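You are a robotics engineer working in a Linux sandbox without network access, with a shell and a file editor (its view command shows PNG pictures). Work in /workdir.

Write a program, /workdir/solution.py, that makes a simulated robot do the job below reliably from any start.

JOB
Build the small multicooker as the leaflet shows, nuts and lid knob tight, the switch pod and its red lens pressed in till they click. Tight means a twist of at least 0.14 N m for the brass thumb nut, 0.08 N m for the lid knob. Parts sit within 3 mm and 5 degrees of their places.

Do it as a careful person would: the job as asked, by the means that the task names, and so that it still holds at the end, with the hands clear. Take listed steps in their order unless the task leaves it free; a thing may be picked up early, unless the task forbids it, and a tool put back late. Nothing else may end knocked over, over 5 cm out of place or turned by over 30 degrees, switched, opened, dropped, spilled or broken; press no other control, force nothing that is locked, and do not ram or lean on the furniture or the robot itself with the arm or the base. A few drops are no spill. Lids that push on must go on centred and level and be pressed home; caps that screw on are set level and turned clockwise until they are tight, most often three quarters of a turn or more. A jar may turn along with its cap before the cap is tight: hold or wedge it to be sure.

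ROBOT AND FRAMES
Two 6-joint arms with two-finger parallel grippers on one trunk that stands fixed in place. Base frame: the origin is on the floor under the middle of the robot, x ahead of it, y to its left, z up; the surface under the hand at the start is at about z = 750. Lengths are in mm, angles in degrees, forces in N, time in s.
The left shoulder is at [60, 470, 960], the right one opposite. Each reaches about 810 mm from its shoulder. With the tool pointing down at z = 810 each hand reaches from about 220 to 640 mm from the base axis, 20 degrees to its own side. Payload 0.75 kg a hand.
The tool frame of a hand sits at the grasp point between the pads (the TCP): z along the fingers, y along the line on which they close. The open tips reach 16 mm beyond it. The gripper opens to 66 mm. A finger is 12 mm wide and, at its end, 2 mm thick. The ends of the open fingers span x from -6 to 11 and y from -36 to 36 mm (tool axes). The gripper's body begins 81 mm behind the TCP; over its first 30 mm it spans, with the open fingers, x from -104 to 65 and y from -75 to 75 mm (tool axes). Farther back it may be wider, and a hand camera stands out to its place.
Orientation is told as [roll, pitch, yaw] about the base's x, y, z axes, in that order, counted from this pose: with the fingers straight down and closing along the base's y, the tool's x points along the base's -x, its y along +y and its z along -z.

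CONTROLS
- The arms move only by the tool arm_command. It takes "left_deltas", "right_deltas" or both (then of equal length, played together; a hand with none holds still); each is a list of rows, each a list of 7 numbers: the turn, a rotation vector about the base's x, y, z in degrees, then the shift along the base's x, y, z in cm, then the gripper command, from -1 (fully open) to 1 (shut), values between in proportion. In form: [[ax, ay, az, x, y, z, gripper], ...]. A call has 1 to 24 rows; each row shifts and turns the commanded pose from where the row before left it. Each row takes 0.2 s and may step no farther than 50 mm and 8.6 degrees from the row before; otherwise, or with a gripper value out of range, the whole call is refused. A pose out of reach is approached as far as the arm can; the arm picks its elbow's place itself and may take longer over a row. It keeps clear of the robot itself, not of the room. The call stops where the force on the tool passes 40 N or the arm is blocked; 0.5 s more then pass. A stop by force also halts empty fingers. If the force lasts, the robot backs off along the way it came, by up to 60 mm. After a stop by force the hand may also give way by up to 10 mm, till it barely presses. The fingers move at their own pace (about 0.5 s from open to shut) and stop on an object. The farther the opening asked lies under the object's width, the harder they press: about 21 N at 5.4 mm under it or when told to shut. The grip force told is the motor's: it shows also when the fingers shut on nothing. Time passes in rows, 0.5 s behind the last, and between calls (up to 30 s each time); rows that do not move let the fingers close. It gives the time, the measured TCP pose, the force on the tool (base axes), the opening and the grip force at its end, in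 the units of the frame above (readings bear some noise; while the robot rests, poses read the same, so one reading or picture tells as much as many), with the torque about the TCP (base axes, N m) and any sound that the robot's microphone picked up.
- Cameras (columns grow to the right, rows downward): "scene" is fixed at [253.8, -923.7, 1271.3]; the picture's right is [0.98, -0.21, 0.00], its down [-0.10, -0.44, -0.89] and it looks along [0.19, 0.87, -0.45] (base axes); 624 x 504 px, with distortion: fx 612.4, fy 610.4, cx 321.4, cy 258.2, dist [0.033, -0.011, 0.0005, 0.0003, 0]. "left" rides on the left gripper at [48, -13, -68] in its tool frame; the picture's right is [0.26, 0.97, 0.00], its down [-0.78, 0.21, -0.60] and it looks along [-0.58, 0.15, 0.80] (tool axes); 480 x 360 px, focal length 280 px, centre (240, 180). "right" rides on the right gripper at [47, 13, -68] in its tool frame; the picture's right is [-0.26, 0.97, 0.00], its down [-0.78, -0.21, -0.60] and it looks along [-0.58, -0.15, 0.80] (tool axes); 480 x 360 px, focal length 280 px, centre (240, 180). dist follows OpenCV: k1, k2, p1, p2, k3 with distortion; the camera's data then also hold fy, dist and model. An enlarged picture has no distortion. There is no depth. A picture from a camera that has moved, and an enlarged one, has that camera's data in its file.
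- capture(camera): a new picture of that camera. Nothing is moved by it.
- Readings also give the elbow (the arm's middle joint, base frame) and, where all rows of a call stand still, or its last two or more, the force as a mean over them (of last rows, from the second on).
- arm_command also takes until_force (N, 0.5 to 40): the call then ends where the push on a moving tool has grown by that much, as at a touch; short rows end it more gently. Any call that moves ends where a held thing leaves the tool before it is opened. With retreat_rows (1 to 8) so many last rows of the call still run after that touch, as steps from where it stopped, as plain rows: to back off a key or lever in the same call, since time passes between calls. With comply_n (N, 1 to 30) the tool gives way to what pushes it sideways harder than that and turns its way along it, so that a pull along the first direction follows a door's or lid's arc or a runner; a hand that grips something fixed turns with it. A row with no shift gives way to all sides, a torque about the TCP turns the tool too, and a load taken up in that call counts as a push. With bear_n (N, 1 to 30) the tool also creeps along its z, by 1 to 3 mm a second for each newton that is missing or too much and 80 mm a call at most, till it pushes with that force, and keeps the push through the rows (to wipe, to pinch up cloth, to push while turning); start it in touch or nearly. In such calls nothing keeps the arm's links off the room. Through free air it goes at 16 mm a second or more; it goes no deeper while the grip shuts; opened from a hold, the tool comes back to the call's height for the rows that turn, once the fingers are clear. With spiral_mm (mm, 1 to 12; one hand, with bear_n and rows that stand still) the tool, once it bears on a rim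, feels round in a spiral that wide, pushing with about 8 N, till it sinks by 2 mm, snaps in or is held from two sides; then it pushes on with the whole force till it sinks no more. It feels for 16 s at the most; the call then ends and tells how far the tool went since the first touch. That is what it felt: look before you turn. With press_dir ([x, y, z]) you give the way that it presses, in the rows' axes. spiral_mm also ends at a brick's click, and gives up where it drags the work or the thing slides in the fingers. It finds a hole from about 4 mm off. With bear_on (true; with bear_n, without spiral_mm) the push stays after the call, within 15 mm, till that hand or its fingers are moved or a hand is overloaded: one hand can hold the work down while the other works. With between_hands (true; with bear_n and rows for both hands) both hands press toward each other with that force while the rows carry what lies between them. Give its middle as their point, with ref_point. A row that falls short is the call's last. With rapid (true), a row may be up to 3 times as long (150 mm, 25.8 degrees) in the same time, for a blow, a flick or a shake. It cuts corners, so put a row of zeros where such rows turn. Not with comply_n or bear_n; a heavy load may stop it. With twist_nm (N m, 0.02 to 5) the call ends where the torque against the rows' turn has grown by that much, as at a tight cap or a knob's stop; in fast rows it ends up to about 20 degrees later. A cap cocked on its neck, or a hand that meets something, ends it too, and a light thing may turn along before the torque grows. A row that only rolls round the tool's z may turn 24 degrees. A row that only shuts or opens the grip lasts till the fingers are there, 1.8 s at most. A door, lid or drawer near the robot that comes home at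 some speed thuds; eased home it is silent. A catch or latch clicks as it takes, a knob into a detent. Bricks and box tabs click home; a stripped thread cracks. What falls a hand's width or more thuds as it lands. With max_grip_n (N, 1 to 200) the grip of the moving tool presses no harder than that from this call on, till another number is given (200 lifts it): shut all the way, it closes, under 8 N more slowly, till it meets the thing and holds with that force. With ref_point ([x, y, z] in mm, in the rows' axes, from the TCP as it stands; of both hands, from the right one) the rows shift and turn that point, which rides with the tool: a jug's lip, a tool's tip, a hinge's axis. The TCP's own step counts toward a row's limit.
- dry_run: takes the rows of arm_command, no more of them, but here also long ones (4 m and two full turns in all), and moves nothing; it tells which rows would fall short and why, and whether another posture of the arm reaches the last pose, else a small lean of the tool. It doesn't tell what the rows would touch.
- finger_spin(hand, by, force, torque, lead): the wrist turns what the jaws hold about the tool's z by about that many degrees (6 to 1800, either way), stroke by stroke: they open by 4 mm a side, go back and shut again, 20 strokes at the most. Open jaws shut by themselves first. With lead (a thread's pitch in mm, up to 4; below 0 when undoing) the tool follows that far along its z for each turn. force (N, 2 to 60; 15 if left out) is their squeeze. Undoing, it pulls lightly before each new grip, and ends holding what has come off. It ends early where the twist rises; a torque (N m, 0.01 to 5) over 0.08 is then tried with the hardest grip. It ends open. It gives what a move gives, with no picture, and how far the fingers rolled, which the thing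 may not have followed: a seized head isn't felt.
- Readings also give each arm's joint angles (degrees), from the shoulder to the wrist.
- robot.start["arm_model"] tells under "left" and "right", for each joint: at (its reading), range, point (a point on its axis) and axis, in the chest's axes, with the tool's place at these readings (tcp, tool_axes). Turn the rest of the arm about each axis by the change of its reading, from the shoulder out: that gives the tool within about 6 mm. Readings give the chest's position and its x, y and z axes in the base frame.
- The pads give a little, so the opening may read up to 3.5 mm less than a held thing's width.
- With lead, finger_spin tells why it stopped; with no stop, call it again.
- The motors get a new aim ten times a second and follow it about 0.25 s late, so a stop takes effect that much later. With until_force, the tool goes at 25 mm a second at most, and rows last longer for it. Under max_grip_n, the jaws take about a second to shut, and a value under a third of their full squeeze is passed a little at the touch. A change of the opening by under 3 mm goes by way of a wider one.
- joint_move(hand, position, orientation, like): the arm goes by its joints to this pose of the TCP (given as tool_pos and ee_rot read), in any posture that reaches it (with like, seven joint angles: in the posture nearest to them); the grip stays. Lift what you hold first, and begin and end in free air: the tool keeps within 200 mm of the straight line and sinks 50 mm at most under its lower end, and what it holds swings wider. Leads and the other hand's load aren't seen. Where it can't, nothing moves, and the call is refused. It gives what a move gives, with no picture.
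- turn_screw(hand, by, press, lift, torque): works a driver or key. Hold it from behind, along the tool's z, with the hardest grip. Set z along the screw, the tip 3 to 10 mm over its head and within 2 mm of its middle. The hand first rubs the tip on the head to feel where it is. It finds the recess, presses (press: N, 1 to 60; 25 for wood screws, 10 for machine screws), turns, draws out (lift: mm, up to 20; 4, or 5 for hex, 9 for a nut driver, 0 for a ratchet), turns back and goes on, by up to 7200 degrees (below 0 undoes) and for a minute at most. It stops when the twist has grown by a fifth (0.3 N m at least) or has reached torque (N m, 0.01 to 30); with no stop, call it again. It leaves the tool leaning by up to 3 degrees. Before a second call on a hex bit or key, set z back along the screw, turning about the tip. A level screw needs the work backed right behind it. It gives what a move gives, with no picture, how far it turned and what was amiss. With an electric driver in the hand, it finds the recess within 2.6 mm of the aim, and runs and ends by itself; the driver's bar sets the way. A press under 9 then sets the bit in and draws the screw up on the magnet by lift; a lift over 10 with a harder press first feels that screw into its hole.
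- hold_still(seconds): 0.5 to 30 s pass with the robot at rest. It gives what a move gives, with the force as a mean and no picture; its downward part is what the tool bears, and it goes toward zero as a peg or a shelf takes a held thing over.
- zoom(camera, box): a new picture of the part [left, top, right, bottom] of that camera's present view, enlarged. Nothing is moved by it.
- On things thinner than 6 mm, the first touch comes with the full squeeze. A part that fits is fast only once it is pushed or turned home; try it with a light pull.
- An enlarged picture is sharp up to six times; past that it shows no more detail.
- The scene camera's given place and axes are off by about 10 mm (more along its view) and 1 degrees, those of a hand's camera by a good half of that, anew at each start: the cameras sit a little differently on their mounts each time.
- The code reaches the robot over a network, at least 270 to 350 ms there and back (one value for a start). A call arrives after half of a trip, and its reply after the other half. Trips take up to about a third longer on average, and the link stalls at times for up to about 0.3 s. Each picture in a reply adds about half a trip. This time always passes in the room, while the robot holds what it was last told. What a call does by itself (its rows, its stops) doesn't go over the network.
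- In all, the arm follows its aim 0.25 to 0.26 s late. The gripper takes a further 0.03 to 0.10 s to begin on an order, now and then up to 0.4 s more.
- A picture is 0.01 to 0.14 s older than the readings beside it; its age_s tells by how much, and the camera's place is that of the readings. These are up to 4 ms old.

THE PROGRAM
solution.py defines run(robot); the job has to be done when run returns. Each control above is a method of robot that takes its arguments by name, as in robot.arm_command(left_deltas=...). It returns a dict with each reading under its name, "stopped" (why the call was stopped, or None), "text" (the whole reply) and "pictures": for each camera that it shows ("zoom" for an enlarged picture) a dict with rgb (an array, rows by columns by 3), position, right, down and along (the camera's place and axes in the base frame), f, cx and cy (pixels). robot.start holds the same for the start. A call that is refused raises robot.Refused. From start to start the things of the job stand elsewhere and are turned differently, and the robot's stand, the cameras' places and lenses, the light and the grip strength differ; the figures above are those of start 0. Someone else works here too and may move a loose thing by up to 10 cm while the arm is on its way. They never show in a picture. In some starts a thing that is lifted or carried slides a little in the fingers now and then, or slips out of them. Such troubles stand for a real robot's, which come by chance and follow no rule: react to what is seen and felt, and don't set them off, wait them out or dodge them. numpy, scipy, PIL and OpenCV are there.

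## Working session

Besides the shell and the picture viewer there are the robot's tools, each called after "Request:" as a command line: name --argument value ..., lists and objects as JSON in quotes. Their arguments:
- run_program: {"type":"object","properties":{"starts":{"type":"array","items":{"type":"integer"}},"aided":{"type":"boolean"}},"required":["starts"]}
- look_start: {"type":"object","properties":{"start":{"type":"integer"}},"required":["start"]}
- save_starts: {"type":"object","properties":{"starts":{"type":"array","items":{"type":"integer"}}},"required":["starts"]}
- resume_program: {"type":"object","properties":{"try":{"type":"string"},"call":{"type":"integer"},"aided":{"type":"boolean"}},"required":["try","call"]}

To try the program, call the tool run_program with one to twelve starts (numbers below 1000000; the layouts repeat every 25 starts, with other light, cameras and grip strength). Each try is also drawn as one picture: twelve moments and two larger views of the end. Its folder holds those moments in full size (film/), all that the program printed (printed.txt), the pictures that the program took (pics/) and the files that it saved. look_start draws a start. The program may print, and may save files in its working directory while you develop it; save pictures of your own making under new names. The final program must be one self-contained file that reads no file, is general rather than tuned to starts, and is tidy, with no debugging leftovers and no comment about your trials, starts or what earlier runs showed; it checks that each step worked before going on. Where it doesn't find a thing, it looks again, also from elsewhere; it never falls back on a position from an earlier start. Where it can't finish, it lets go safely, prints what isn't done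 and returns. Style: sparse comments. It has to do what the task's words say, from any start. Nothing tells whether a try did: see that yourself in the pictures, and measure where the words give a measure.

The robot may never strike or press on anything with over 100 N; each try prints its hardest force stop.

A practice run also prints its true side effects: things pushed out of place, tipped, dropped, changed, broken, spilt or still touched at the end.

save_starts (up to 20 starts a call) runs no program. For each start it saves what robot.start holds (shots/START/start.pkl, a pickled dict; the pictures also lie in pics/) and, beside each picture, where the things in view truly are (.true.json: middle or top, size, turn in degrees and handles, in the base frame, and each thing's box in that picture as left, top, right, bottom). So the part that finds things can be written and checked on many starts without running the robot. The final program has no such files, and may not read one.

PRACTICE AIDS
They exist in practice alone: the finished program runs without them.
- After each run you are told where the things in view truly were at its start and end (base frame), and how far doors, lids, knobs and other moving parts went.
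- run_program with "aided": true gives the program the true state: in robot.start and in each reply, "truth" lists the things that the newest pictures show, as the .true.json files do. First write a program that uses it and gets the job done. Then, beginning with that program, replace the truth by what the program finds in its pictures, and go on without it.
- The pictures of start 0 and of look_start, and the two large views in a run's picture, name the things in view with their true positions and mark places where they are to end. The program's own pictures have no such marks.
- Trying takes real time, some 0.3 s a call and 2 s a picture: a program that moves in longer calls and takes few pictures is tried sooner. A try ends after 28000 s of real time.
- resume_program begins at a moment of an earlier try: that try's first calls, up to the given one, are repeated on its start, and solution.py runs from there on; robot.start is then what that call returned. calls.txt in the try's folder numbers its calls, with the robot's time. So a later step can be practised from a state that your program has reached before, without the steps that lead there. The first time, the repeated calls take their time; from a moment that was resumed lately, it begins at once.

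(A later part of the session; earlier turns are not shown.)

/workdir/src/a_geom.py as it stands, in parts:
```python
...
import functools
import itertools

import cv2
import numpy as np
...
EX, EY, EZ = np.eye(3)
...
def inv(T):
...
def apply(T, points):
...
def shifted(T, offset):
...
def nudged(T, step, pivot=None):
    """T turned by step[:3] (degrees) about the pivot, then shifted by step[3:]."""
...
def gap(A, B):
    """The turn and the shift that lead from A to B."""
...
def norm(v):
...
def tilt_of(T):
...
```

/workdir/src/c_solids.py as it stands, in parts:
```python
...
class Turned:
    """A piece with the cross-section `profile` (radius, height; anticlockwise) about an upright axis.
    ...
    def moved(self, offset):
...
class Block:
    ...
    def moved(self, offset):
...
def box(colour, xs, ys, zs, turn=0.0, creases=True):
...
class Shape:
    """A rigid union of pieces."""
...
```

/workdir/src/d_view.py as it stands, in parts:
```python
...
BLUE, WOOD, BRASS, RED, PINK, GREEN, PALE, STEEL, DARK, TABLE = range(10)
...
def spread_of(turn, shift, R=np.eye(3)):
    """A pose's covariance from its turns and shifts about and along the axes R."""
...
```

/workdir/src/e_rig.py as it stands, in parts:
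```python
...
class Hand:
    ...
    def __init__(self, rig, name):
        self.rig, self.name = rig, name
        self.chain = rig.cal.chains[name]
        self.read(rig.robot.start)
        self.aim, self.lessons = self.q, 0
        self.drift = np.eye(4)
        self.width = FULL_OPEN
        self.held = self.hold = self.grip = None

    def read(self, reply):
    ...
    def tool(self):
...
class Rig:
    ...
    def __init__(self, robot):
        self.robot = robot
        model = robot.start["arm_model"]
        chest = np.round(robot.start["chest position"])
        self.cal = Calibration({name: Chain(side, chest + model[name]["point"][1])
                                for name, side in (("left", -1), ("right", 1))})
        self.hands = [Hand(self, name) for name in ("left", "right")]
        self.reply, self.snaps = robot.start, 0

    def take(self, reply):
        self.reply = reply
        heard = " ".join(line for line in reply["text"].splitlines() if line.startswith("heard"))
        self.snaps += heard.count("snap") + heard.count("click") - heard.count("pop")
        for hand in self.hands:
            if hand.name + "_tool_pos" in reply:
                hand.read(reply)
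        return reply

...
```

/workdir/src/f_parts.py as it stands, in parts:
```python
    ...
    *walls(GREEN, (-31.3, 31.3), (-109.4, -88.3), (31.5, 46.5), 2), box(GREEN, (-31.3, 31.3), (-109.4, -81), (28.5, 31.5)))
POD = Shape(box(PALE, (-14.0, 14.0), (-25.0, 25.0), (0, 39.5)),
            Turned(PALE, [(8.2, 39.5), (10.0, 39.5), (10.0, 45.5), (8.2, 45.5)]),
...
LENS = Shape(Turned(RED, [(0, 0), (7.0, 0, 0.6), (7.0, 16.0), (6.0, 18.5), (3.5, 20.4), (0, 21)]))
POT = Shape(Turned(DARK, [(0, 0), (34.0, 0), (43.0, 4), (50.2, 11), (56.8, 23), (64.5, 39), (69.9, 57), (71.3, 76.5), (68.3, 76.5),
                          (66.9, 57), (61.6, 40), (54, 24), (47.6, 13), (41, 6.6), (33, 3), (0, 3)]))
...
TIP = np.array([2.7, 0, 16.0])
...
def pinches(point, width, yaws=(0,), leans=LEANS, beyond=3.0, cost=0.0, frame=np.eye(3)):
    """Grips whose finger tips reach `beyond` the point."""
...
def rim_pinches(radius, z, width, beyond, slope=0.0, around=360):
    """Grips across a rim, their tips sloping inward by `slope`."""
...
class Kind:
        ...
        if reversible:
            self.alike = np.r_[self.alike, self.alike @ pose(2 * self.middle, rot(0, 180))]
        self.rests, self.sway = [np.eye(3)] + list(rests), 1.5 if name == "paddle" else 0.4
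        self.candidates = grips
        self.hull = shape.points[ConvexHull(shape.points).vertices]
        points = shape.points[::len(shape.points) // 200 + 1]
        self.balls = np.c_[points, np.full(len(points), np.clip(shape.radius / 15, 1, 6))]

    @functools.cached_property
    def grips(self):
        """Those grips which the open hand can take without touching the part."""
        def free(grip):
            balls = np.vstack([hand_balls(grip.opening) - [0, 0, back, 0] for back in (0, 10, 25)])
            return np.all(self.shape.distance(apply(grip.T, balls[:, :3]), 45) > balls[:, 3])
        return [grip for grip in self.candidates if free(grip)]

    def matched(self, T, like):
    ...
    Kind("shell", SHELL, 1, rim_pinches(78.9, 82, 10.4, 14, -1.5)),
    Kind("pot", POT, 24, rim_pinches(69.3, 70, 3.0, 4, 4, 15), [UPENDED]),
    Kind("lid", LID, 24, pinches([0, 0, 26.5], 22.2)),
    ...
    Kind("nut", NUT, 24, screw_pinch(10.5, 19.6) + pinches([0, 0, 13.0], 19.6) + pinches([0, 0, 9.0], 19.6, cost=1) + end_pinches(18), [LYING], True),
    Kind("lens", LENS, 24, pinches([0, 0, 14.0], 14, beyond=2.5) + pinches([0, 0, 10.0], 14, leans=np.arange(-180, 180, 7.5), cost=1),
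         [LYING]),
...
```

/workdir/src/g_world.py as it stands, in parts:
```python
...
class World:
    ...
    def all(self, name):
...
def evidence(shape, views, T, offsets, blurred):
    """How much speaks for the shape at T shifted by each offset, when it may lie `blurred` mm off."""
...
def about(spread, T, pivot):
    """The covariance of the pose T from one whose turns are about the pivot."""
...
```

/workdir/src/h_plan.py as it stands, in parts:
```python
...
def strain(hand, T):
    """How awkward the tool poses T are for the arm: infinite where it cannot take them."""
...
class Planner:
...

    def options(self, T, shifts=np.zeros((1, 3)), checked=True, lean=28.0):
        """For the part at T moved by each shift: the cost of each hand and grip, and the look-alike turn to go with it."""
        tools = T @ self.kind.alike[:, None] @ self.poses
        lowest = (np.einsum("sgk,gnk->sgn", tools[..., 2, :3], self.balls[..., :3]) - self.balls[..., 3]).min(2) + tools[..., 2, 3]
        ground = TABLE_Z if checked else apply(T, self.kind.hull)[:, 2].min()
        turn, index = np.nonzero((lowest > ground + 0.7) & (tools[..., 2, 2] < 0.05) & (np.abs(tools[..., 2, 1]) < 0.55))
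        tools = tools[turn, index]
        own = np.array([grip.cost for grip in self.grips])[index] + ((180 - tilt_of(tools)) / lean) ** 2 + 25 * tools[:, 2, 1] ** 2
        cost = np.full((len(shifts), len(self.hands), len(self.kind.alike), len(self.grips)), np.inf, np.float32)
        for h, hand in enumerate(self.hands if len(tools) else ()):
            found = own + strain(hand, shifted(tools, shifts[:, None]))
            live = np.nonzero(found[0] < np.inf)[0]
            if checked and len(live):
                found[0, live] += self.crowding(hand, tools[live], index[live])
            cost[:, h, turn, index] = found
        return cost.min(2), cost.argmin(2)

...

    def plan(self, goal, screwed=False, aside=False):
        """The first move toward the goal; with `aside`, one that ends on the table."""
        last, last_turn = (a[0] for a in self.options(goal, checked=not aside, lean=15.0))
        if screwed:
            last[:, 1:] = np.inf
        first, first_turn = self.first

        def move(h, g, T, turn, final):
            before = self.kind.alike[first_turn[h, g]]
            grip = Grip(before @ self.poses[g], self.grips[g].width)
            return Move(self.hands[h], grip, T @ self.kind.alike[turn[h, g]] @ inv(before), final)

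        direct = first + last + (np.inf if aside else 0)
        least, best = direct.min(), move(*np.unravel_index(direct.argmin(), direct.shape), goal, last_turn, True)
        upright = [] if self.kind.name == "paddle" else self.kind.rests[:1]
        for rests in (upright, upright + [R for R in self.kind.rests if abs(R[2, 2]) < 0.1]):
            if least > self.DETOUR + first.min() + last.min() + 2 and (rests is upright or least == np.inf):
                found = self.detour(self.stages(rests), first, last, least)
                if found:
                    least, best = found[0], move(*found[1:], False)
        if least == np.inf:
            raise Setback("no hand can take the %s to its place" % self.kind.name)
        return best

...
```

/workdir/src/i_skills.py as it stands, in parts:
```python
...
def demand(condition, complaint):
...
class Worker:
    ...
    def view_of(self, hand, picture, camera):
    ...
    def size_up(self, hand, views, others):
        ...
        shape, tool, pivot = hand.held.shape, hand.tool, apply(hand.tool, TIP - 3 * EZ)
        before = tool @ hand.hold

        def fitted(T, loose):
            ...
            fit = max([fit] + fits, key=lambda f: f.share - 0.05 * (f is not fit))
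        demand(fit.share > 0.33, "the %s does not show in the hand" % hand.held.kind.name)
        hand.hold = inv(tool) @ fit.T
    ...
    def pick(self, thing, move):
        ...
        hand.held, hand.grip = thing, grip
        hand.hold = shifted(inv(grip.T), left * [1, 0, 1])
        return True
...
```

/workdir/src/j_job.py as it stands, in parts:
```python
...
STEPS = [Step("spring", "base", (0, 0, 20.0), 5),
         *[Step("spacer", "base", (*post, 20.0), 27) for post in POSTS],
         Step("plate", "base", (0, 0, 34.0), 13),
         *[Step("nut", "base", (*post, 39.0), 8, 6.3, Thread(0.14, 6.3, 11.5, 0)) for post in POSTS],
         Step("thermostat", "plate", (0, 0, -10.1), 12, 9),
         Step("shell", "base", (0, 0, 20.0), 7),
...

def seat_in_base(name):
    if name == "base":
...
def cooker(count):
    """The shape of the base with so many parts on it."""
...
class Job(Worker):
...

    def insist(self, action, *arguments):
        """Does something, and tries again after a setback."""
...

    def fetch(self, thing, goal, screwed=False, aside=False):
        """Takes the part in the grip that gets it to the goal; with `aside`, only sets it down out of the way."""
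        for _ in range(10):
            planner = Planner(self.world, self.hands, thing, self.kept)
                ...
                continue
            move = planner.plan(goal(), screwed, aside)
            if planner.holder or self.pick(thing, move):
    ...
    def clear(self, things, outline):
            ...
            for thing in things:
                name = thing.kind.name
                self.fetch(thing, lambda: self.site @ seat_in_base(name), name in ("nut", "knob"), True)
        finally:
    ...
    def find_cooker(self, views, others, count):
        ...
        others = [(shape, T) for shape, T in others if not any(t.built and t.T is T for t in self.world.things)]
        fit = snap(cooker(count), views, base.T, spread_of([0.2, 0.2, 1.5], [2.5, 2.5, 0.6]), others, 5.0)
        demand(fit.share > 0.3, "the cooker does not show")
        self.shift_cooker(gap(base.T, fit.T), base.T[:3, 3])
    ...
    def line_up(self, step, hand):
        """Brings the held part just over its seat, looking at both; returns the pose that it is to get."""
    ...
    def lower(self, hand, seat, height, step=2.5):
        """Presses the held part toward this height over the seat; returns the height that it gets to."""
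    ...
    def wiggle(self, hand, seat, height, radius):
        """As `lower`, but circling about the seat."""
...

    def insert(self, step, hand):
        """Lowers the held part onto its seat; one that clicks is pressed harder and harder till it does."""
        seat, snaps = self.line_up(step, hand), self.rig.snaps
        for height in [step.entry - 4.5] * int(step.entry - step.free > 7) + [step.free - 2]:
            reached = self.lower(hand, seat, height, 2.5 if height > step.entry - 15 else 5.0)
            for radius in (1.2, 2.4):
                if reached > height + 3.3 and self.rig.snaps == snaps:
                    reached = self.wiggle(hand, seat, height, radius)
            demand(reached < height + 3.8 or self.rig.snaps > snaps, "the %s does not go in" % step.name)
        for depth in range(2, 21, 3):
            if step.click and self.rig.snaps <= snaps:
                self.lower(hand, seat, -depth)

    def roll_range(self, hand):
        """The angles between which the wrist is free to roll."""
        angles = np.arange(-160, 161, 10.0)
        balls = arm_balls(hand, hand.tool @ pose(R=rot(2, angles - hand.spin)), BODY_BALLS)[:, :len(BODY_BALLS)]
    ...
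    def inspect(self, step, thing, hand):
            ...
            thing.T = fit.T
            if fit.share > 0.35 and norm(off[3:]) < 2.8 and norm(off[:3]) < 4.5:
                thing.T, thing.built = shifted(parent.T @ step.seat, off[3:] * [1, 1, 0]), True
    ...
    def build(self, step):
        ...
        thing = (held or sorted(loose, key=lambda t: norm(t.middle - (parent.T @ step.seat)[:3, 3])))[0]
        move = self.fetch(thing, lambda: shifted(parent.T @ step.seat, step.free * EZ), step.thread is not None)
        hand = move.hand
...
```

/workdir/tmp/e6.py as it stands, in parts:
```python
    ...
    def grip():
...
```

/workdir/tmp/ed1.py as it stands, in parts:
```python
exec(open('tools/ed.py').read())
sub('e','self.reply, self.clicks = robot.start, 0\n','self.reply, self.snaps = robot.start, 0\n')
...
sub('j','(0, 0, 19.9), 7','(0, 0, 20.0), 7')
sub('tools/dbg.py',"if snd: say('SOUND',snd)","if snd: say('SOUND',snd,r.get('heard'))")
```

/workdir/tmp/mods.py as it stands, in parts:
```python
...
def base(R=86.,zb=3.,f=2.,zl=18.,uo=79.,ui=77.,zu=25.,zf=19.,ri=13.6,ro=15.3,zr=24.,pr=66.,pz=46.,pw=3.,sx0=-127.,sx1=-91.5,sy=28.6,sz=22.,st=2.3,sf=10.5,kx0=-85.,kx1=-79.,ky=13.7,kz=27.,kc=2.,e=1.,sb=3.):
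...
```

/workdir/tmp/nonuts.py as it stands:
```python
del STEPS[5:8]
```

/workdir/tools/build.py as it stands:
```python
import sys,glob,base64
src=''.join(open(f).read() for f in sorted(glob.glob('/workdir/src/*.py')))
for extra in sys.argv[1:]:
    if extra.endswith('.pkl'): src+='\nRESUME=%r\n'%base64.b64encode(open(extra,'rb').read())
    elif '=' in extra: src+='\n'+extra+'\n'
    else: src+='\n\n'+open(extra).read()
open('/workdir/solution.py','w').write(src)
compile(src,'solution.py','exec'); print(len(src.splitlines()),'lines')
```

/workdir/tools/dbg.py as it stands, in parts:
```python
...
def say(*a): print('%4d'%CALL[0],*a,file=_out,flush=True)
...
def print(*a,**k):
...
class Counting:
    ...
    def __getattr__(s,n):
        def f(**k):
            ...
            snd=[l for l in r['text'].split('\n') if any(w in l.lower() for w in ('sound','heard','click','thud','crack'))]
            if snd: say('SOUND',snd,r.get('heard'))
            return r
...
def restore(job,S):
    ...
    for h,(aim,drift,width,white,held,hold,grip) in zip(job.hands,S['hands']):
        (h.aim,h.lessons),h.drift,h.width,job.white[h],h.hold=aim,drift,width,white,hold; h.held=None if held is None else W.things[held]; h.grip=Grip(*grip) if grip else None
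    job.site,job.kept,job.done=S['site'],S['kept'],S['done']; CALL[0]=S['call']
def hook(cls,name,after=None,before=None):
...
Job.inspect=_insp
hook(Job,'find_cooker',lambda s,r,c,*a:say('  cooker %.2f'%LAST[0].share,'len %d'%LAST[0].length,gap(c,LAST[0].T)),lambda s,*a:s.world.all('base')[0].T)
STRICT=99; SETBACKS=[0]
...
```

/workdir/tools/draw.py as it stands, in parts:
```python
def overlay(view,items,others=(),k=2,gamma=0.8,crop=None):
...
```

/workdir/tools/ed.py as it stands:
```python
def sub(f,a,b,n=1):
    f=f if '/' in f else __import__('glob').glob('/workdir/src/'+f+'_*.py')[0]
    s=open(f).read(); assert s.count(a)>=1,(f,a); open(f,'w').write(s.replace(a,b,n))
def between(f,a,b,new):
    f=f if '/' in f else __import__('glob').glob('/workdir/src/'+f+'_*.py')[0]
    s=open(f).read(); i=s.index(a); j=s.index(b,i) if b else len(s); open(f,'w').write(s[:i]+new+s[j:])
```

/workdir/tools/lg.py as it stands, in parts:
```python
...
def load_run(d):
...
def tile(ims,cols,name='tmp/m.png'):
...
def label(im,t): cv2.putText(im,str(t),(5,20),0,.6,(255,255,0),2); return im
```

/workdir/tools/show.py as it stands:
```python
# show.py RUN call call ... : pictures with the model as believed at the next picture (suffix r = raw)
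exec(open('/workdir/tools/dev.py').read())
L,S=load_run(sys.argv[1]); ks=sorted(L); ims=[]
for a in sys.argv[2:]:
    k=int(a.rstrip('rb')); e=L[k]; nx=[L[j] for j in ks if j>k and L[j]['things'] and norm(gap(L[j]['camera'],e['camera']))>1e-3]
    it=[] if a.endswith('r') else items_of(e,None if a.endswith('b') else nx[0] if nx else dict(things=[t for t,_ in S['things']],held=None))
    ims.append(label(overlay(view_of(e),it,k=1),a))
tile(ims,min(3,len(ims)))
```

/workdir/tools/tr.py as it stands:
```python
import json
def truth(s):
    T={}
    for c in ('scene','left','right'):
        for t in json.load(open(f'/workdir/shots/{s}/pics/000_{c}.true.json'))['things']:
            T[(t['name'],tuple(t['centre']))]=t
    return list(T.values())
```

View /workdir/tmp/m.png

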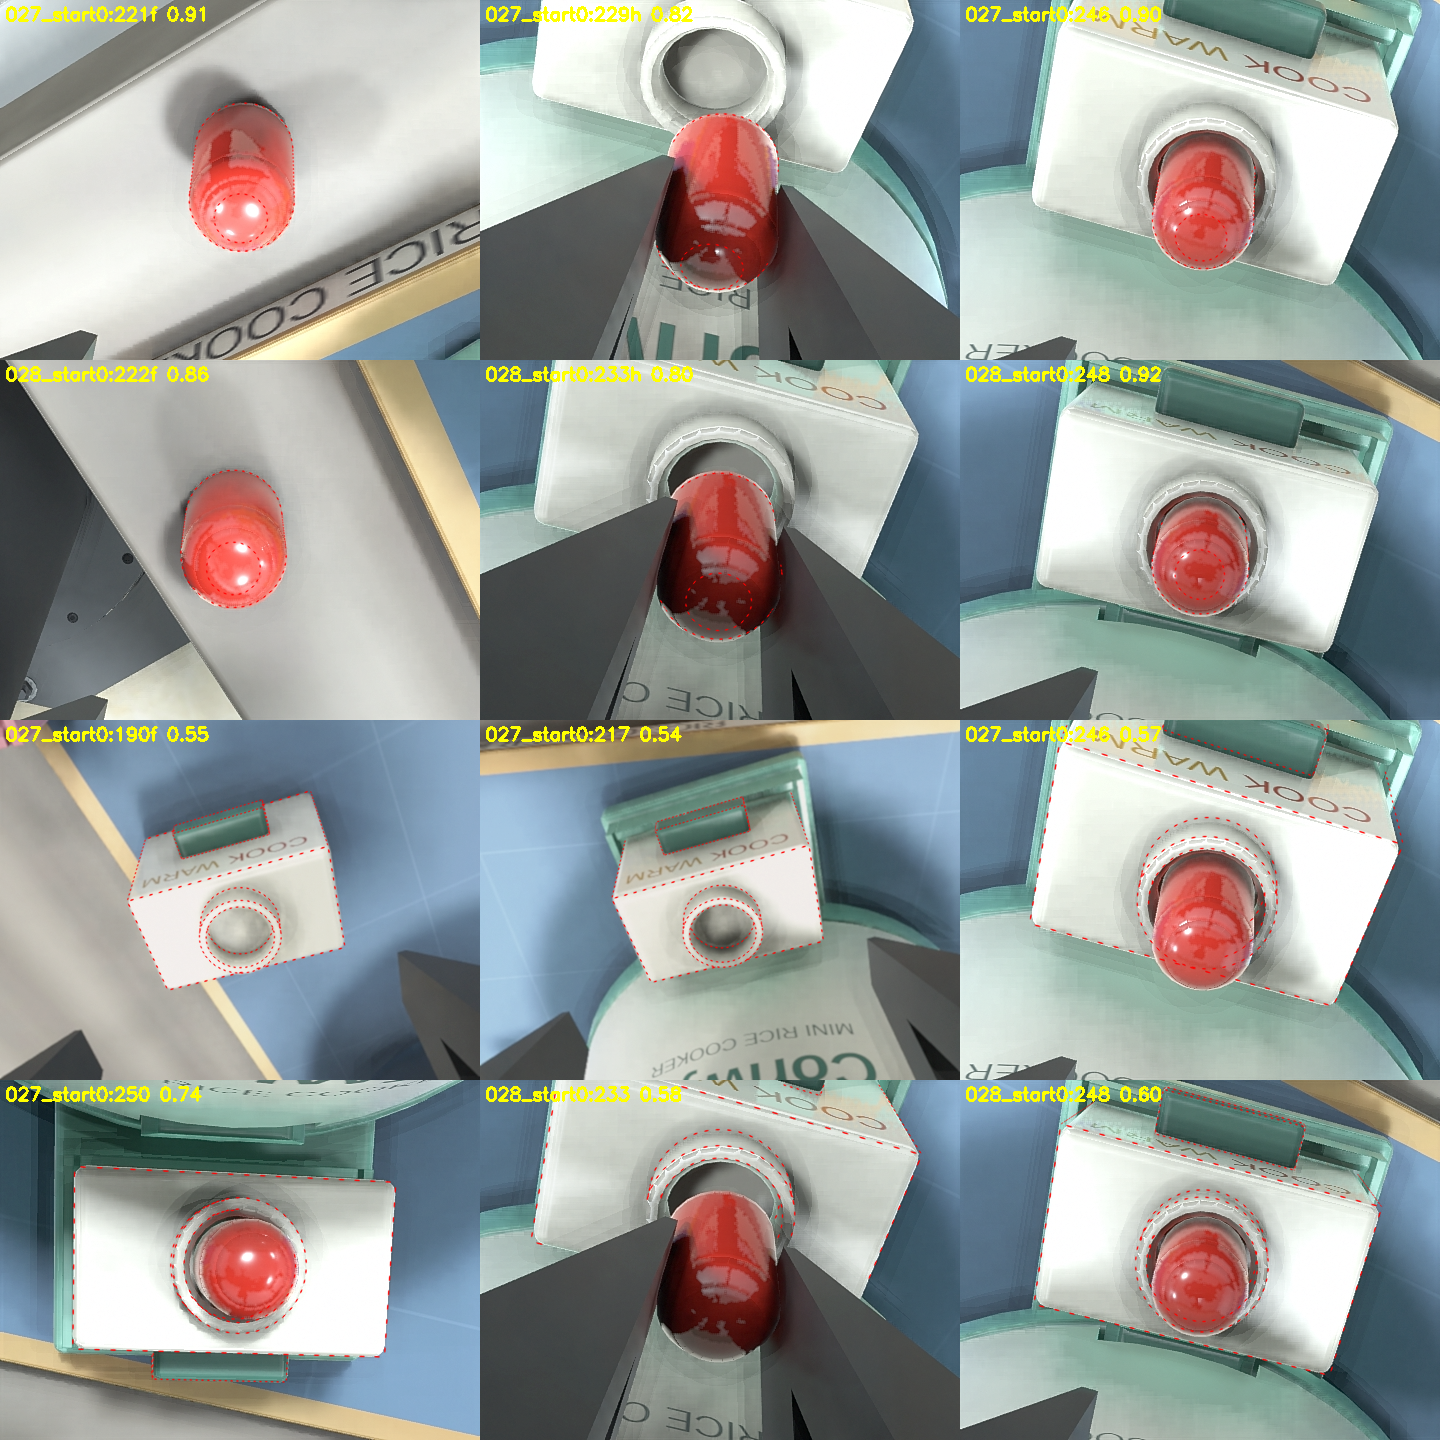

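```bash
cd /workdir && python - <<'E'
exec(open('tools/ed.py').read())
between('f','POD = Shape','POT = Shape','''POD = Shape(box(PALE, (-13.85, 13.85), (-24.9, 24.9), (0, 39.4)),
            Turned(PALE, [(8.4, 39.4), (10.05, 39.4), (10.05, 45.9), (8.4, 45.9)]),
            box(GREEN, (-20.7, -13.85), (-11.9, 11.9), (17.2, 22.8)))
LENS = Shape(Turned(RED, [(0, 0), (6.95, 0, 0.7), (6.95, 14.0), (6.45, 16.7), (4.95, 18.95), (2.7, 20.45), (0, 21)]))
''')
sub('f','pinches([0, 0, 14.0], 14, beyond=2.5)','pinches([0, 0, 13.0], 14, beyond=2.5)')
# sounds
sub('e','self.reply, self.snaps = robot.start, 0','self.reply, self.latched = robot.start, False')
between('e','        heard = " ".join','        for hand in self.hands:\n            if hand.name + "_tool_pos"','''        for sound in re.findall("snap|click|pop", str(reply.get("heard"))):
            self.latched = sound != "pop"
''')
sub('e','self.held = self.hold = self.grip = None','self.held = self.hold = self.taken = self.grip = None')
sub('a','import itertools\n','import itertools\nimport re\n')
# hold
between('i','        before = tool @ hand.hold\n','        demand(fit.share > 0.33, "the %s does not show in the hand"','''        before = tool @ hand.taken

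        def fitted(T, loose):
            spread = about(spread_of(np.array([1.2, 1.7, 1.2]) * loose, np.array([1.0, 0.4, 1.0]) * loose, tool[:3, :3]), T, pivot)
            return snap(shape, views, T, spread, others, 1.5 + shape.radius / 30)

        fit = fitted(before, 1)
        if fit.share < 0.6:
            offsets = np.array(list(itertools.product(np.arange(-9, 10, 1.5), [0], np.arange(-4.5, 13, 1.5)))) @ tool[:3, :3].T
            Ts = [nudged(before, np.r_[tool[:3, :3] @ [a, b, 0], 0, 0, 0], pivot)
                  for a in ((-6, -3, 0, 3, 6) if shape.radius > 60 else (0,)) for b in range(-30, 31, 5)]
            scores = np.array([evidence(shape, views, T, offsets, 1.0) for T in Ts])
            slid = max((fitted(shifted(Ts[k], offsets[scores[k].argmax()]), 1.5) for k in np.argsort(-scores.max(1))[:3]),
                       key=lambda f: f.share)
            if slid.share > fit.share + 0.08:
                fit, hand.taken = slid, inv(tool) @ slid.T
''')
sub('i','        hand.hold = shifted(inv(grip.T), left * [1, 0, 1])','        hand.hold = hand.taken = shifted(inv(grip.T), left * [1, 0, 1])')
between('j','        fit = snap(cooker(count)','        demand(fit.share > 0.3, "the cooker','''        stayed, moved = (snap(cooker(count), views, base.T, spread_of([0.2, 0.2, 0.4 * k], [k, k, 0.6]), others, 1.6 * k) for k in (1, 4))
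        fit = moved if moved.share > stayed.share + 0.07 else stayed
''')
between('j','    def insert(self','    def roll_range','''    def insert(self, step, hand):
        """Lowers the held part onto its seat; one that clicks is pressed harder and harder till it does."""
        rig, seat = self.rig, self.line_up(step, hand)
        rig.latched = False
        for height in [step.entry - 4.5] * int(step.entry - step.free > 7) + [step.free - 2]:
            reached = self.lower(hand, seat, height, 2.5 if height > step.entry - 15 else 5.0)
            limit = max(height + 3.3, step.entry - 10)
            for radius in (1.2, 2.4):
                if reached > limit and not rig.latched:
                    reached = self.wiggle(hand, seat, height, radius)
            demand(reached < limit + 0.5 or rig.latched, "the %s does not go in" % step.name)
        for depth in range(2, 21, 3):
            if step.click and not rig.latched:
                self.lower(hand, seat, -depth)

''')
s=open('tools/dbg.py').read()
s=s.replace("h.hold=aim,drift,width,white,hold;","h.hold=aim,drift,width,white,hold; h.taken=hold;")
s=s.replace("say('SOUND',snd,r.get('heard'))","say('SOUND',repr(r.get('heard')))")
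s=s.replace("hook(Job,'find_cooker',lambda s,r,c,*a:say('  cooker %.2f'%LAST[0].share,'len %d'%LAST[0].length,gap(c,LAST[0].T))","hook(Job,'find_cooker',lambda s,r,c,*a:say('  cooker %.2f/%.2f'%(SNAPS[-2].share,SNAPS[-1].share),'len %d'%LAST[0].length,gap(c,SNAPS[-2].T),gap(c,LAST[0].T))")
s+='''
_snap=snap; SNAPS=[]
def snap(*a,**k):
    SNAPS.append(_snap(*a,**k)); return SNAPS[-1]
'''
open('tools/dbg.py','w').write(s)
E
head -20 src/a_geom.py; python tools/build.py tools/dbg.py STRICT=0 runs/027_start0/state_217.pkl tmp/nonuts.py
```

```text
"""Builds the small multicooker with two arms, guided by the hand cameras."""
import functools
import itertools
import re

import cv2
import numpy as np
from scipy.spatial import ConvexHull
from scipy.spatial.transform import Rotation

MAT_Z, TABLE_Z = 762.0, 750.0
EX, EY, EZ = np.eye(3)


# ---------------------------------------------------------------- poses

def rot(axis, degrees):
    """Rotation matrices about x (0), y (1) or z (2), for one angle or an array of them."""
    a = np.radians(degrees)
    i, j = (axis + 1) % 3, (axis + 2) % 3
2300 lines
```

Request:
resume_program --try "027_start0" --call 217

```text
start 0: the program ran to its end; ended at 546 s after 48 calls; force stops 0; side effects: rc pot is still touched; picture: runs/029_start0/film.png
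truly, at the start (base frame, mm): ceramic spacer middle [336.0, 174.0, 769.0], turned -58.0 degrees; ceramic spacer middle [300.0, 142.0, 769.0], turned -96.0 degrees; ceramic spacer middle [590.0, 161.0, 769.0], turned 115.0 degrees; coil spring middle [495.0, 175.0, 770.0], turned 6.0 degrees; heating plate middle [348.0, 380.0, 769.0], turned -90.0 degrees; round thermostat middle [387.0, 153.0, 774.0], turned 61.0 degrees; cooker shell middle [535.0, 332.0, 806.0], turned -90.0 degrees; small black pot middle [557.0, -160.0, 800.0], turned -166.0 degrees; steel lid middle [337.0, -390.0, 782.0], turned -115.0 degrees; drip cup middle [594.0, -439.0, 768.0], turned -92.0 degrees; paddle holder middle [613.0, -385.0, 785.0], turned -19.0 degrees; rice paddle middle [593.0, 29.0, 829.0], turned -90.0 degrees; brass thumb nut middle [430.0, -95.0, 771.0], turned 12.0 degrees; brass thumb nut middle [288.0, 22.0, 771.0], turned -64.0 degrees; brass thumb nut middle [406.0, -258.0, 771.0], turned 176.0 degrees; switch pod middle [596.0, -304.0, 785.0], turned -12.0 degrees
truly, at the end (base frame, mm): ceramic spacer middle [385.0, 24.0, 789.0], turned -109.0 degrees; heating plate middle [403.0, 74.0, 803.0], turned 161.0 degrees; cooker shell middle [407.0, 89.0, 826.0], turned -78.0 degrees; small black pot middle [404.0, 80.0, 923.0], turned -116.0 degrees; steel lid middle [337.0, -390.0, 782.0], turned -115.0 degrees; drip cup middle [594.0, -439.0, 768.0], turned -92.0 degrees; paddle holder middle [613.0, -385.0, 785.0], turned -19.0 degrees; rice paddle middle [593.0, 29.0, 829.0], turned -90.0 degrees; brass thumb nut middle [430.0, -95.0, 771.0], turned 12.0 degrees; brass thumb nut middle [406.0, -258.0, 771.0], turned 176.0 degrees; switch pod middle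 [298.0, 67.0, 797.0], turned -80.0 degrees; pilot lens middle [301.0, 67.0, 825.0], turned -74.0 degrees; lid knob middle [290.0, -157.0, 774.0], turned 53.0 degrees; cooker base middle [387.0, 83.0, 785.0], turned -79.0 degrees; cooker kit board middle [450.0, 30.0, 769.0], turned -90.0 degrees
Setback: the pot does not go in
done 9 calls 265 t=546 cpu=17 wall=148
```

```bash
cd /workdir && cat runs/029_start0/trace.txt; python tools/show.py 029_start0 $(python - <<'E'
import pickle
L=pickle.load(open('/workdir/runs/029_start0/log.pkl','rb')); c=[e['call'] for e in L]; print(*c[-6:])
E
)
```

```text
 217 ===== lens t=0 cpu=3 wall=1
 217 PICK lens left [250.  45. 760.] tilt 0 -> seat tilt 0
 220 travel left [248.  43. 836.] err [-0.3 -0.1 -0.7 -2.4 -0.4 -1.4]
 222   search 0.69 share 0.84
 222 confirm lens True [ 0.  -0.1  0.  -0.7 -0.1  0. ] tilt 0 drift [0. 0. 0. 0. 0. 0.]
 223   settle [-0.9 -1.1  1. ] 1
 227   settle [-0.5 -0.2 -0.4] 4
 228 picked True open 12.4 of 14.0
 230 travel left [308.  67. 858.] err [-0.1 -0.1  0.1  0.8  0.3  0.2]
 232   size_up 0.80 len 265 [ 0.4  1.2 -0.  -0.8  0.2 -0.9] open 12.4
 232   cooker 0.50/0.49 len 4288 [ 0.1 -0.1 -0.8  0.7 -1.2 -0.9] [ 0.1 -0.1 -0.9  0.8 -1.5 -0.9]
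 232   parent 0.59 len 2321 [-0.2 -0.2 -0.6 -0.5 -0.8  0.2]
 234   size_up 0.86 len 264 [ 0.4  0.7 -0.  -0.9  0.2 -0.9] open 12.4
 234   parent 0.66 len 1350 [-0.5 -0.3  1.   0.4  0.5  0. ]
 234 lined up [ 0.5 -0.2  0.  -0.2  0.2 10. ]
 235   touch [ 0.1  0.2 -0.1  0.8  0.4  0.1] F [-0.5 -0.8  2.1]
 236 SOUND 'snap'
 236   touch [ 0.  -0.  -0.1 -0.5  0.1  1.6] F [ 0.2 -2.7  7.7]
 238   touch [ 0.1 -0.  -0.3  0.6 -0.2  0.7] F [-0.2 -0.1 -1.9]
 241   cooker 0.50/0.50 len 7189 [ 0.2 -0.  -0.  -0.8  0.9 -0.7] [ 0.2 -0.1  0.  -0.8  1.  -0.6]
 241 inspect 0.84 [ 0.5  1.5 -0.1 -1.3 -0.9  2.8]
 243 travel left [299.  72. 890.] err [-0.1 -0.1  0.1  1.   1.3  0. ]
 245   cooker 0.46/0.47 len 14803 [-0.2 -0.   0.1 -0.1 -0.2 -0.5] [-0.2  0.   0.1 -0.1 -0.2 -0.5]
 245 inspect 0.77 [ 0.5 -0.9  0.  -0.2 -0.2  1.5]
 245 built lens
 245 ===== pot t=490 cpu=12 wall=83
 245 PICK pot right [ 561. -160.  799.] tilt 3 -> seat tilt 4
 248 travel right [ 502. -121.  904.] err [-0.1  0.4 -0.4 -1.5 -2.6 -0.5]
 249 confirm pot True [-0.8 -1.2  0.   0.7 -0.5  1.4] tilt 0 drift [-0.1  0.   0.  -0.2 -0.3  0. ]
 250   settle [0.1 1.3 1.5] 1
 251   settle [-0.3 -1.3  0.5] 1
 252 picked True open 3.9 of 3.0
 254 travel right [371.  28. 965.] err [ -1.7   1.6  -9.6   8.4 -26.2  10.6]
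 255   size_up 0.52 len 691 [-5.4 -0.5 -1.6 -1.4  7.3 19.2] open 3.9
 255   cooker 0.36/0.37 len 1266 [ 0.1 -0.3 -0.1  0.2  0.2 -0.5] [-0.  -0.2  1.3 -0.8  2.4 -0.4]
 255   parent 0.49 len 678 [-0.6  0.2  1.5 -1.8 -1.1  0.4]
 257   size_up 0.53 len 679 [-6.4 -1.2 -1.4 -0.7  9.2 14. ] open 3.9
 257   parent 0.57 len 619 [-0.6  0.5 -0.  -1.5  0.2  0.3]
 259   size_up 0.64 len 673 [-4.7  0.5 -1.4  3.4  7.2 10. ] open 3.8
 259   parent 0.57 len 546 [-0.5  0.5 -0.  -0.1  1.4  0.2]
 261   size_up 0.63 len 637 [-4.2  1.8 -0.9  6.   6.6  8.7] open 3.8
 261   parent 0.53 len 510 [-0.3  0.5  0.   0.3  0.6  0.1]
 262 lined up [  1.   -0.6  -4.6   0.5 -11.3  76.5]
 263   touch [-0.3  0.2 -3.7 -3.8 -8.   7.6] F [-3.  -7.  -2.7]
 264   wiggle 1.2 55.5 [ 0.2  0.4 -3.6 -2.3 -9.6 60.7] [ 0.9  1.2 -2.8]
 265   wiggle 2.4 55.5 [ 0.4  0.1 -3.5 -1.9 -9.2 69.7] [ 0.4 -0.3 -3.7]
 265 ## Setback: the pot does not go in
 265 ===== end t=546 cpu=17 wall=148
```

View /workdir/tmp/m.png

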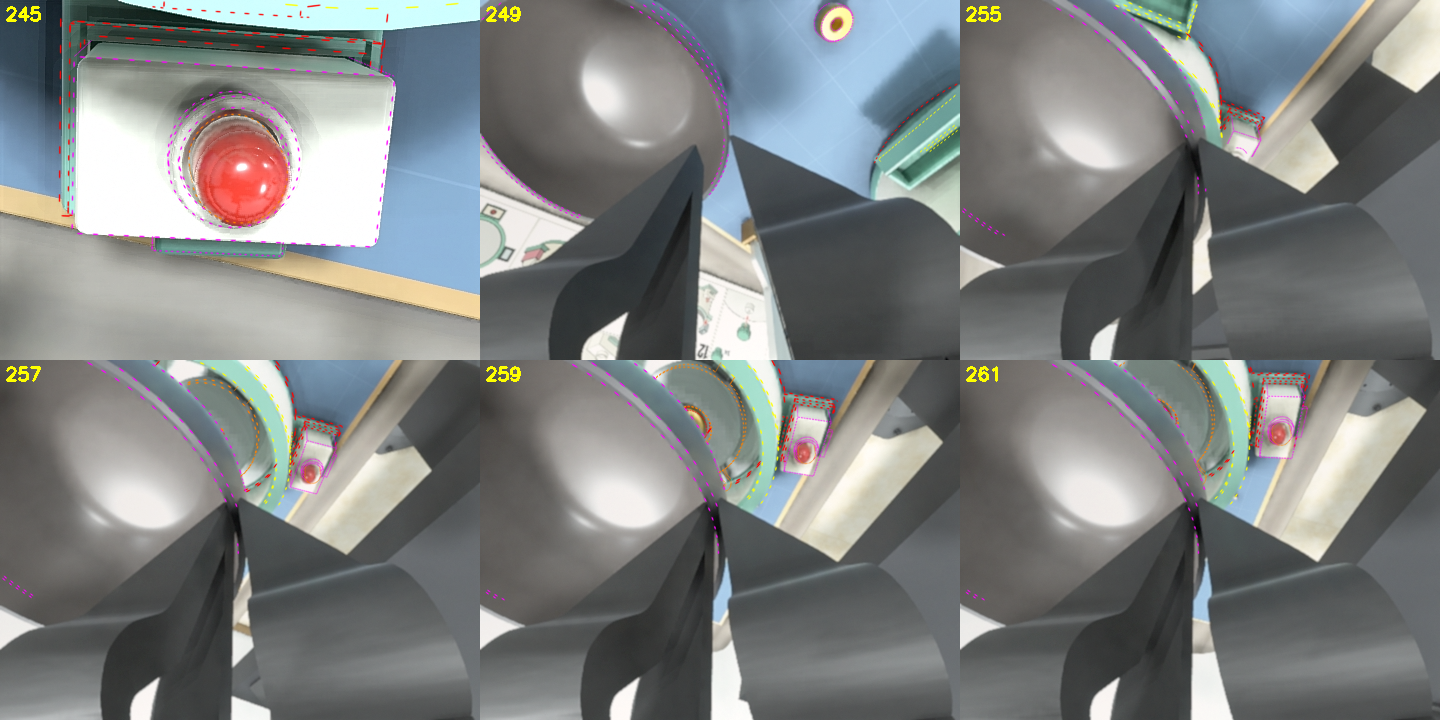

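```bash
cd /workdir && cat > tmp/h.py <<'E'
exec(open('/workdir/tools/dev.py').read())
ims=[]
for run,k in (('028_start0',260),('029_start0',255),('029_start0',261)):
    L,S=load_run(run); e=L[k]; v=view_of(e); tool=e['tool']; pivot=apply(tool,TIP-3*EZ)
    k0=min(j for j in L if L[j]['held']==e['held']); before=tool@L[k0]['hold']; res=[]
    for a,b,z in itertools.product(range(-9,10,3),range(-8,9,4),(-3,0,3)):
        T=nudged(before,np.r_[tool[:3,:3]@[a,b,0],tool[:3,:3]@[0,0,z]],pivot)
        sp=about(spread_of([2,2,1.5],[1,.5,1.5],tool[:3,:3]),T,pivot); f=snap(POT,[v],T,sp,[],2.)
        g=gap(before,f.T); res.append((f.share,f.length,np.r_[g[:3]@tool[:3,:3],(apply(f.T@inv(before),pivot)-pivot)@tool[:3,:3]],f.T))
    res.sort(key=lambda r:-r[0]); print(run,k)
    for r in res[:6]: print('  %.2f %d'%r[:2],r[2])
    ims+= [label(overlay(v,[(POT,before)],k=1),'nominal'),label(overlay(v,[(POT,res[0][3])],k=1),'best')]
tile(ims[::2]+ims[1::2],3)
E
python tmp/h.py
```

```text
028_start0 260
  0.71 766 [ 5.    2.57 -1.82 -1.16  0.28  2.21]
  0.70 752 [ 5.06  2.45 -1.9  -0.81  0.47  1.32]
  0.70 732 [ 5.18  2.37 -1.87 -0.67  0.68  0.49]
  0.70 766 [ 4.85  2.33 -1.81 -1.29  0.25  2.3 ]
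  0.70 751 [ 5.1   2.47 -1.88 -0.81  0.47  1.31]
  0.70 731 [ 5.01  2.1  -2.02 -0.64  0.72  0.4 ]
029_start0 255
  0.59 690 [-5.98 -1.94  0.64  0.49  0.93  4.39]
  0.58 523 [14.74 -7.6   2.44  0.45 -1.86  2.67]
  0.57 535 [ 12.35 -12.11   1.82   0.16  -0.82  -0.35]
  0.51 491 [14.04 -8.61  2.06  0.48 -1.23  1.24]
  0.49 627 [-1.5  -5.17  0.6   0.55  0.65  2.54]
  0.48 632 [-1.43 -5.54  0.83  0.39  0.89  1.33]
029_start0 261
  0.65 674 [-4.86 -2.6   0.74  0.49  0.99  3.93]
  0.65 676 [-4.65 -1.99  0.94  0.56  1.01  3.87]
  0.64 662 [-5.23 -3.92  0.14  0.6   0.99  3.94]
  0.60 497 [14.55 -7.93  2.13  0.22 -1.78  3.64]
  0.57 526 [15.39 -6.04  2.8   0.26 -1.53  2.29]
  0.53 626 [-1.5  -5.66  0.5   0.49  0.68  2.9 ]
```

View /workdir/tmp/m.png

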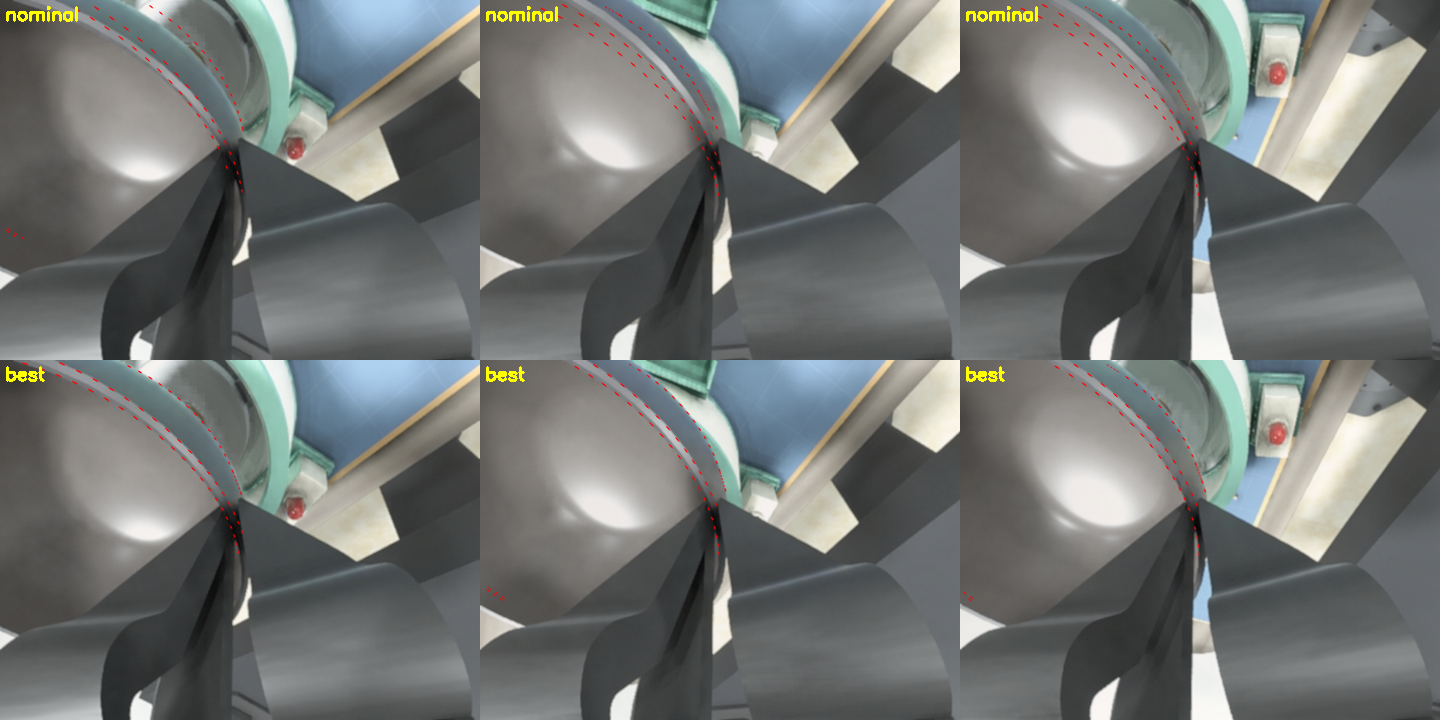

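```bash
cd /workdir && python - <<'E'
exec(open('tools/ed.py').read())
sub('f','rim_pinches(69.3, 70, 3.0, 4, 4, 15)','rim_pinches(69.0, 70, 3.0, 4.5, 8.5, 15)')
sub('h','''checked=True, lean=28.0):
        """For the part at T moved by each shift: the cost of each hand and grip, and the look-alike turn to go with it."""''','''checked=True, lift=0.0):
        """For the part at T moved by each shift: the cost of each hand and grip, and the look-alike turn to go with it.

        With `lift`, the part has to be fitted there from that far above.
        """''')
sub('h','((180 - tilt_of(tools)) / lean) ** 2','((180 - tilt_of(tools)) / (15 if lift else 28)) ** 2')
sub('h','''            live = np.nonzero(found[0] < np.inf)[0]
''','''            if lift:
                found += 3 * strain(hand, shifted(tools, lift * EZ))
            live = np.nonzero(found[0] < np.inf)[0]
''')
sub('h','def plan(self, goal, screwed=False, aside=False):','def plan(self, goal, lift, screwed=False, aside=False):')
sub('h','checked=not aside, lean=15.0)','checked=not aside, lift=lift)')
between('j','    def fetch(self','        for _ in range(10):','''    def fetch(self, thing, step, aside=False):
        """Takes the part in the grip that gets it to the step's seat; with `aside`, only sets it down out of the way."""
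''')
sub('j','move = planner.plan(goal(), screwed, aside)','''seat = self.site @ seat_in_base(step.name) if aside else self.seat(step)
            move = planner.plan(shifted(seat, step.free * EZ), step.entry - step.free + 12, step.thread is not None, aside)''')
sub('j','''                name = thing.kind.name
                self.fetch(thing, lambda: self.site @ seat_in_base(name), name in ("nut", "knob"), True)''','''                self.fetch(thing, step_of(thing.kind.name), True)''')
between('j','def seat_in_base','@functools','''def step_of(name):
    return next(step for step in STEPS if step.name == name)


def seat_in_base(name):
    return np.eye(4) if name == "base" else seat_in_base(step_of(name).parent) @ step_of(name).seat


''')
sub('j','    def insist(self','''    def seat(self, step):
        return self.world.all(step.parent)[0].T @ step.seat

    def insist(self''')
sub('j','move = self.fetch(thing, lambda: shifted(parent.T @ step.seat, step.free * EZ), step.thread is not None)','move = self.fetch(thing, step)')
sub('j','if fit.share > 0.35 and norm(off[3:]) < 2.8 and norm(off[:3]) < 4.5:','if fit.share > 0.35 and norm(off[3:] * [1, 1, 0.6]) < 2.6 and norm(off[:3]) < 4.5:')
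E
cat > tmp/nonuts.py <<'E'
_all=list(STEPS); del STEPS[5:8]
def step_of(name): return next(step for step in _all if step.name == name)
E
python tools/build.py tools/dbg.py STRICT=0 runs/029_start0/state_245.pkl tmp/nonuts.py
```

```text
2310 lines
```

Request:
resume_program --try "029_start0" --call 245

```text
start 0: the program ran to its end; ended at 576 s after 35 calls; force stops 0; side effects: rc lid is still touched; rc lid does not stay where it was left; picture: runs/030_start0/film.png
truly, at the start (base frame, mm): ceramic spacer middle [336.0, 174.0, 769.0], turned -58.0 degrees; ceramic spacer middle [300.0, 142.0, 769.0], turned -96.0 degrees; ceramic spacer middle [590.0, 161.0, 769.0], turned 115.0 degrees; coil spring middle [495.0, 175.0, 770.0], turned 6.0 degrees; heating plate middle [348.0, 380.0, 769.0], turned -90.0 degrees; round thermostat middle [387.0, 153.0, 774.0], turned 61.0 degrees; cooker shell middle [535.0, 332.0, 806.0], turned -90.0 degrees; small black pot middle [557.0, -160.0, 800.0], turned -166.0 degrees; steel lid middle [337.0, -390.0, 782.0], turned -115.0 degrees; drip cup middle [594.0, -439.0, 768.0], turned -92.0 degrees; paddle holder middle [613.0, -385.0, 785.0], turned -19.0 degrees; rice paddle middle [593.0, 29.0, 829.0], turned -90.0 degrees; brass thumb nut middle [430.0, -95.0, 771.0], turned 12.0 degrees; brass thumb nut middle [288.0, 22.0, 771.0], turned -64.0 degrees; brass thumb nut middle [406.0, -258.0, 771.0], turned 176.0 degrees; switch pod middle [596.0, -304.0, 785.0], turned -12.0 degrees
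truly, at the end (base frame, mm): cooker shell middle [407.0, 89.0, 826.0], turned -78.0 degrees; small black pot middle [407.0, 90.0, 848.0], turned -115.0 degrees; steel lid middle [406.0, 84.0, 915.0], turned 2.0 degrees; drip cup middle [594.0, -439.0, 768.0], turned -92.0 degrees; paddle holder middle [613.0, -385.0, 785.0], turned -19.0 degrees; rice paddle middle [593.0, 29.0, 829.0], turned -90.0 degrees; brass thumb nut middle [430.0, -95.0, 771.0], turned 12.0 degrees; brass thumb nut middle [406.0, -258.0, 771.0], turned 176.0 degrees; switch pod middle [298.0, 67.0, 797.0], turned -80.0 degrees; pilot lens middle [301.0, 67.0, 825.0], turned -74.0 degrees; lid knob middle [290.0, -157.0, 774.0], turned 53.0 degrees; cooker base middle [387.0, 83.0, 785.0], turned -79.0 degrees; cooker kit board middle [450.0, 30.0, 769.0], turned -90.0 degrees; multicooker leaflet middle [818.0, -22.0, 883.0], turned -78.0 degrees
Setback: the cooker does not show
done 10 calls 280 t=576 cpu=14 wall=117
```

```bash
cd /workdir && cat runs/030_start0/trace.txt
```

```text
 245 ===== pot t=0 cpu=3 wall=0
 245 PICK pot right [ 561. -160.  799.] tilt 16 -> seat tilt 17
 248 travel right [ 491. -132.  902.] err [ 0.   0.2 -0.  -2.3 -0.7  0.4]
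 249 confirm pot True [-0.8 -0.3  0.  -1.7 -1.5  2.6] tilt 1 drift [-0.   0.   0.  -0.1 -0.2  0. ]
 250   settle [-0.1  2.4  0.8] 1
 253   settle [-1.  -0.5 -0.7] 3
 254 picked True open 4.4 of 3.0
 255 travel right [349.  54. 964.] err [-0.6  0.4  0.1 -2.  -0.4 -2.8]
 256   size_up 0.62 len 755 [ 1.6  1.7  2.   7.8 -0.3 -3.6] open 4.3
 256   cooker 0.41/0.40 len 1541 [-0.  -0.1 -0.4  0.5 -0.2 -0.4] [ 0.1 -0.4 -0.6  0.6 -0.6 -0.1]
 256   parent 0.61 len 443 [-0.4  0.1  0.  -2.4 -0.   0.3]
 258   size_up 0.63 len 745 [ 1.8  2.   2.3  8.7 -0.4 -4.4] open 4.3
 258   parent 0.62 len 403 [-0.1  0.1 -0.  -0.4  0.7  0. ]
 260   size_up 0.64 len 756 [ 1.7  2.   2.3  8.5 -0.2 -4.2] open 4.3
 260   parent 0.65 len 398 [-0.1  0.2 -0.   0.1  0.3 -0.2]
 262   size_up 0.64 len 745 [ 1.2  1.1  2.2  6.9  0.5 -3.5] open 4.3
 262   parent 0.52 len 376 [-0.   0.  -0.   0.4  0.7 -0.1]
 262 lined up [ 0.5  0.9 -0.  -1.9  1.1 64.8]
 263   touch [-0.2 -0.2 -0.3  1.8 -1.2  0.8] F [ 5.   8.6 -0.1]
 264   touch [ 0.2  0.   0.1 -0.3 -0.8  2.2] F [-0.3 -0.1  2.1]
 266   touch [ 0.4 -0.3 -0.1  1.8  0.5  2.5] F [ 0.7  0.9 -2.2]
 268   cooker 0.44/0.45 len 2040 [ 0.2 -0.5 -0.1  1.8 -0.2 -0.9] [-0.1 -0.5 -0.6  1.9 -1.5 -1.2]
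 268 inspect 0.51 [-3.   0.3  0.1 -1.4 -4.   2.2]
 270 travel left [394. 107. 979.] err [ 0.  -0.  -0.3 -1.  -0.8  0.2]
 271   cooker 0.39/0.50 len 4656 [-0.4 -0.6  0.6  0.6 -0.5  0.5] [-0.1  0.1  1.5 -0.2  1.7 -0.9]
 271 inspect 0.61 [-2.   0.6  0.1 -1.1 -1.6 -0.9]
 271 built pot
 271 ===== lid t=550 cpu=12 wall=81
 271 PICK lid right [ 341. -390.  784.] tilt 30 -> seat tilt 30
 273 travel right [ 328. -367.  856.] err [ 0.1  0.2 -0.6 -2.  -3.2 -2.7]
 274 confirm lid True [ 0.4  0.1 -0.  -0.2 -0.  -0.3] tilt 0 drift [ 0.  -0.   0.   0.2  0.2  0. ]
 275   settle [-0.9  1.7 -1.2] 1
 276   settle [ 0.1  0.7 -0.6] 1
 277 picked True open 21.2 of 22.2
 279 travel right [409.  83. 937.] err [-0.4  0.6  0.2  0.  -1.3 -3.8]
 280   size_up 0.66 len 724 [ 0.  -0.2 -0.   0.3 -0.3 -0.5] open 21.2
 280 ## Setback: the cooker does not show
 280 ===== end t=576 cpu=14 wall=117
```

```bash
cd /workdir && python tools/show.py 030_start0 256 268 271 274 280 280r
```

```text
(no output)
```

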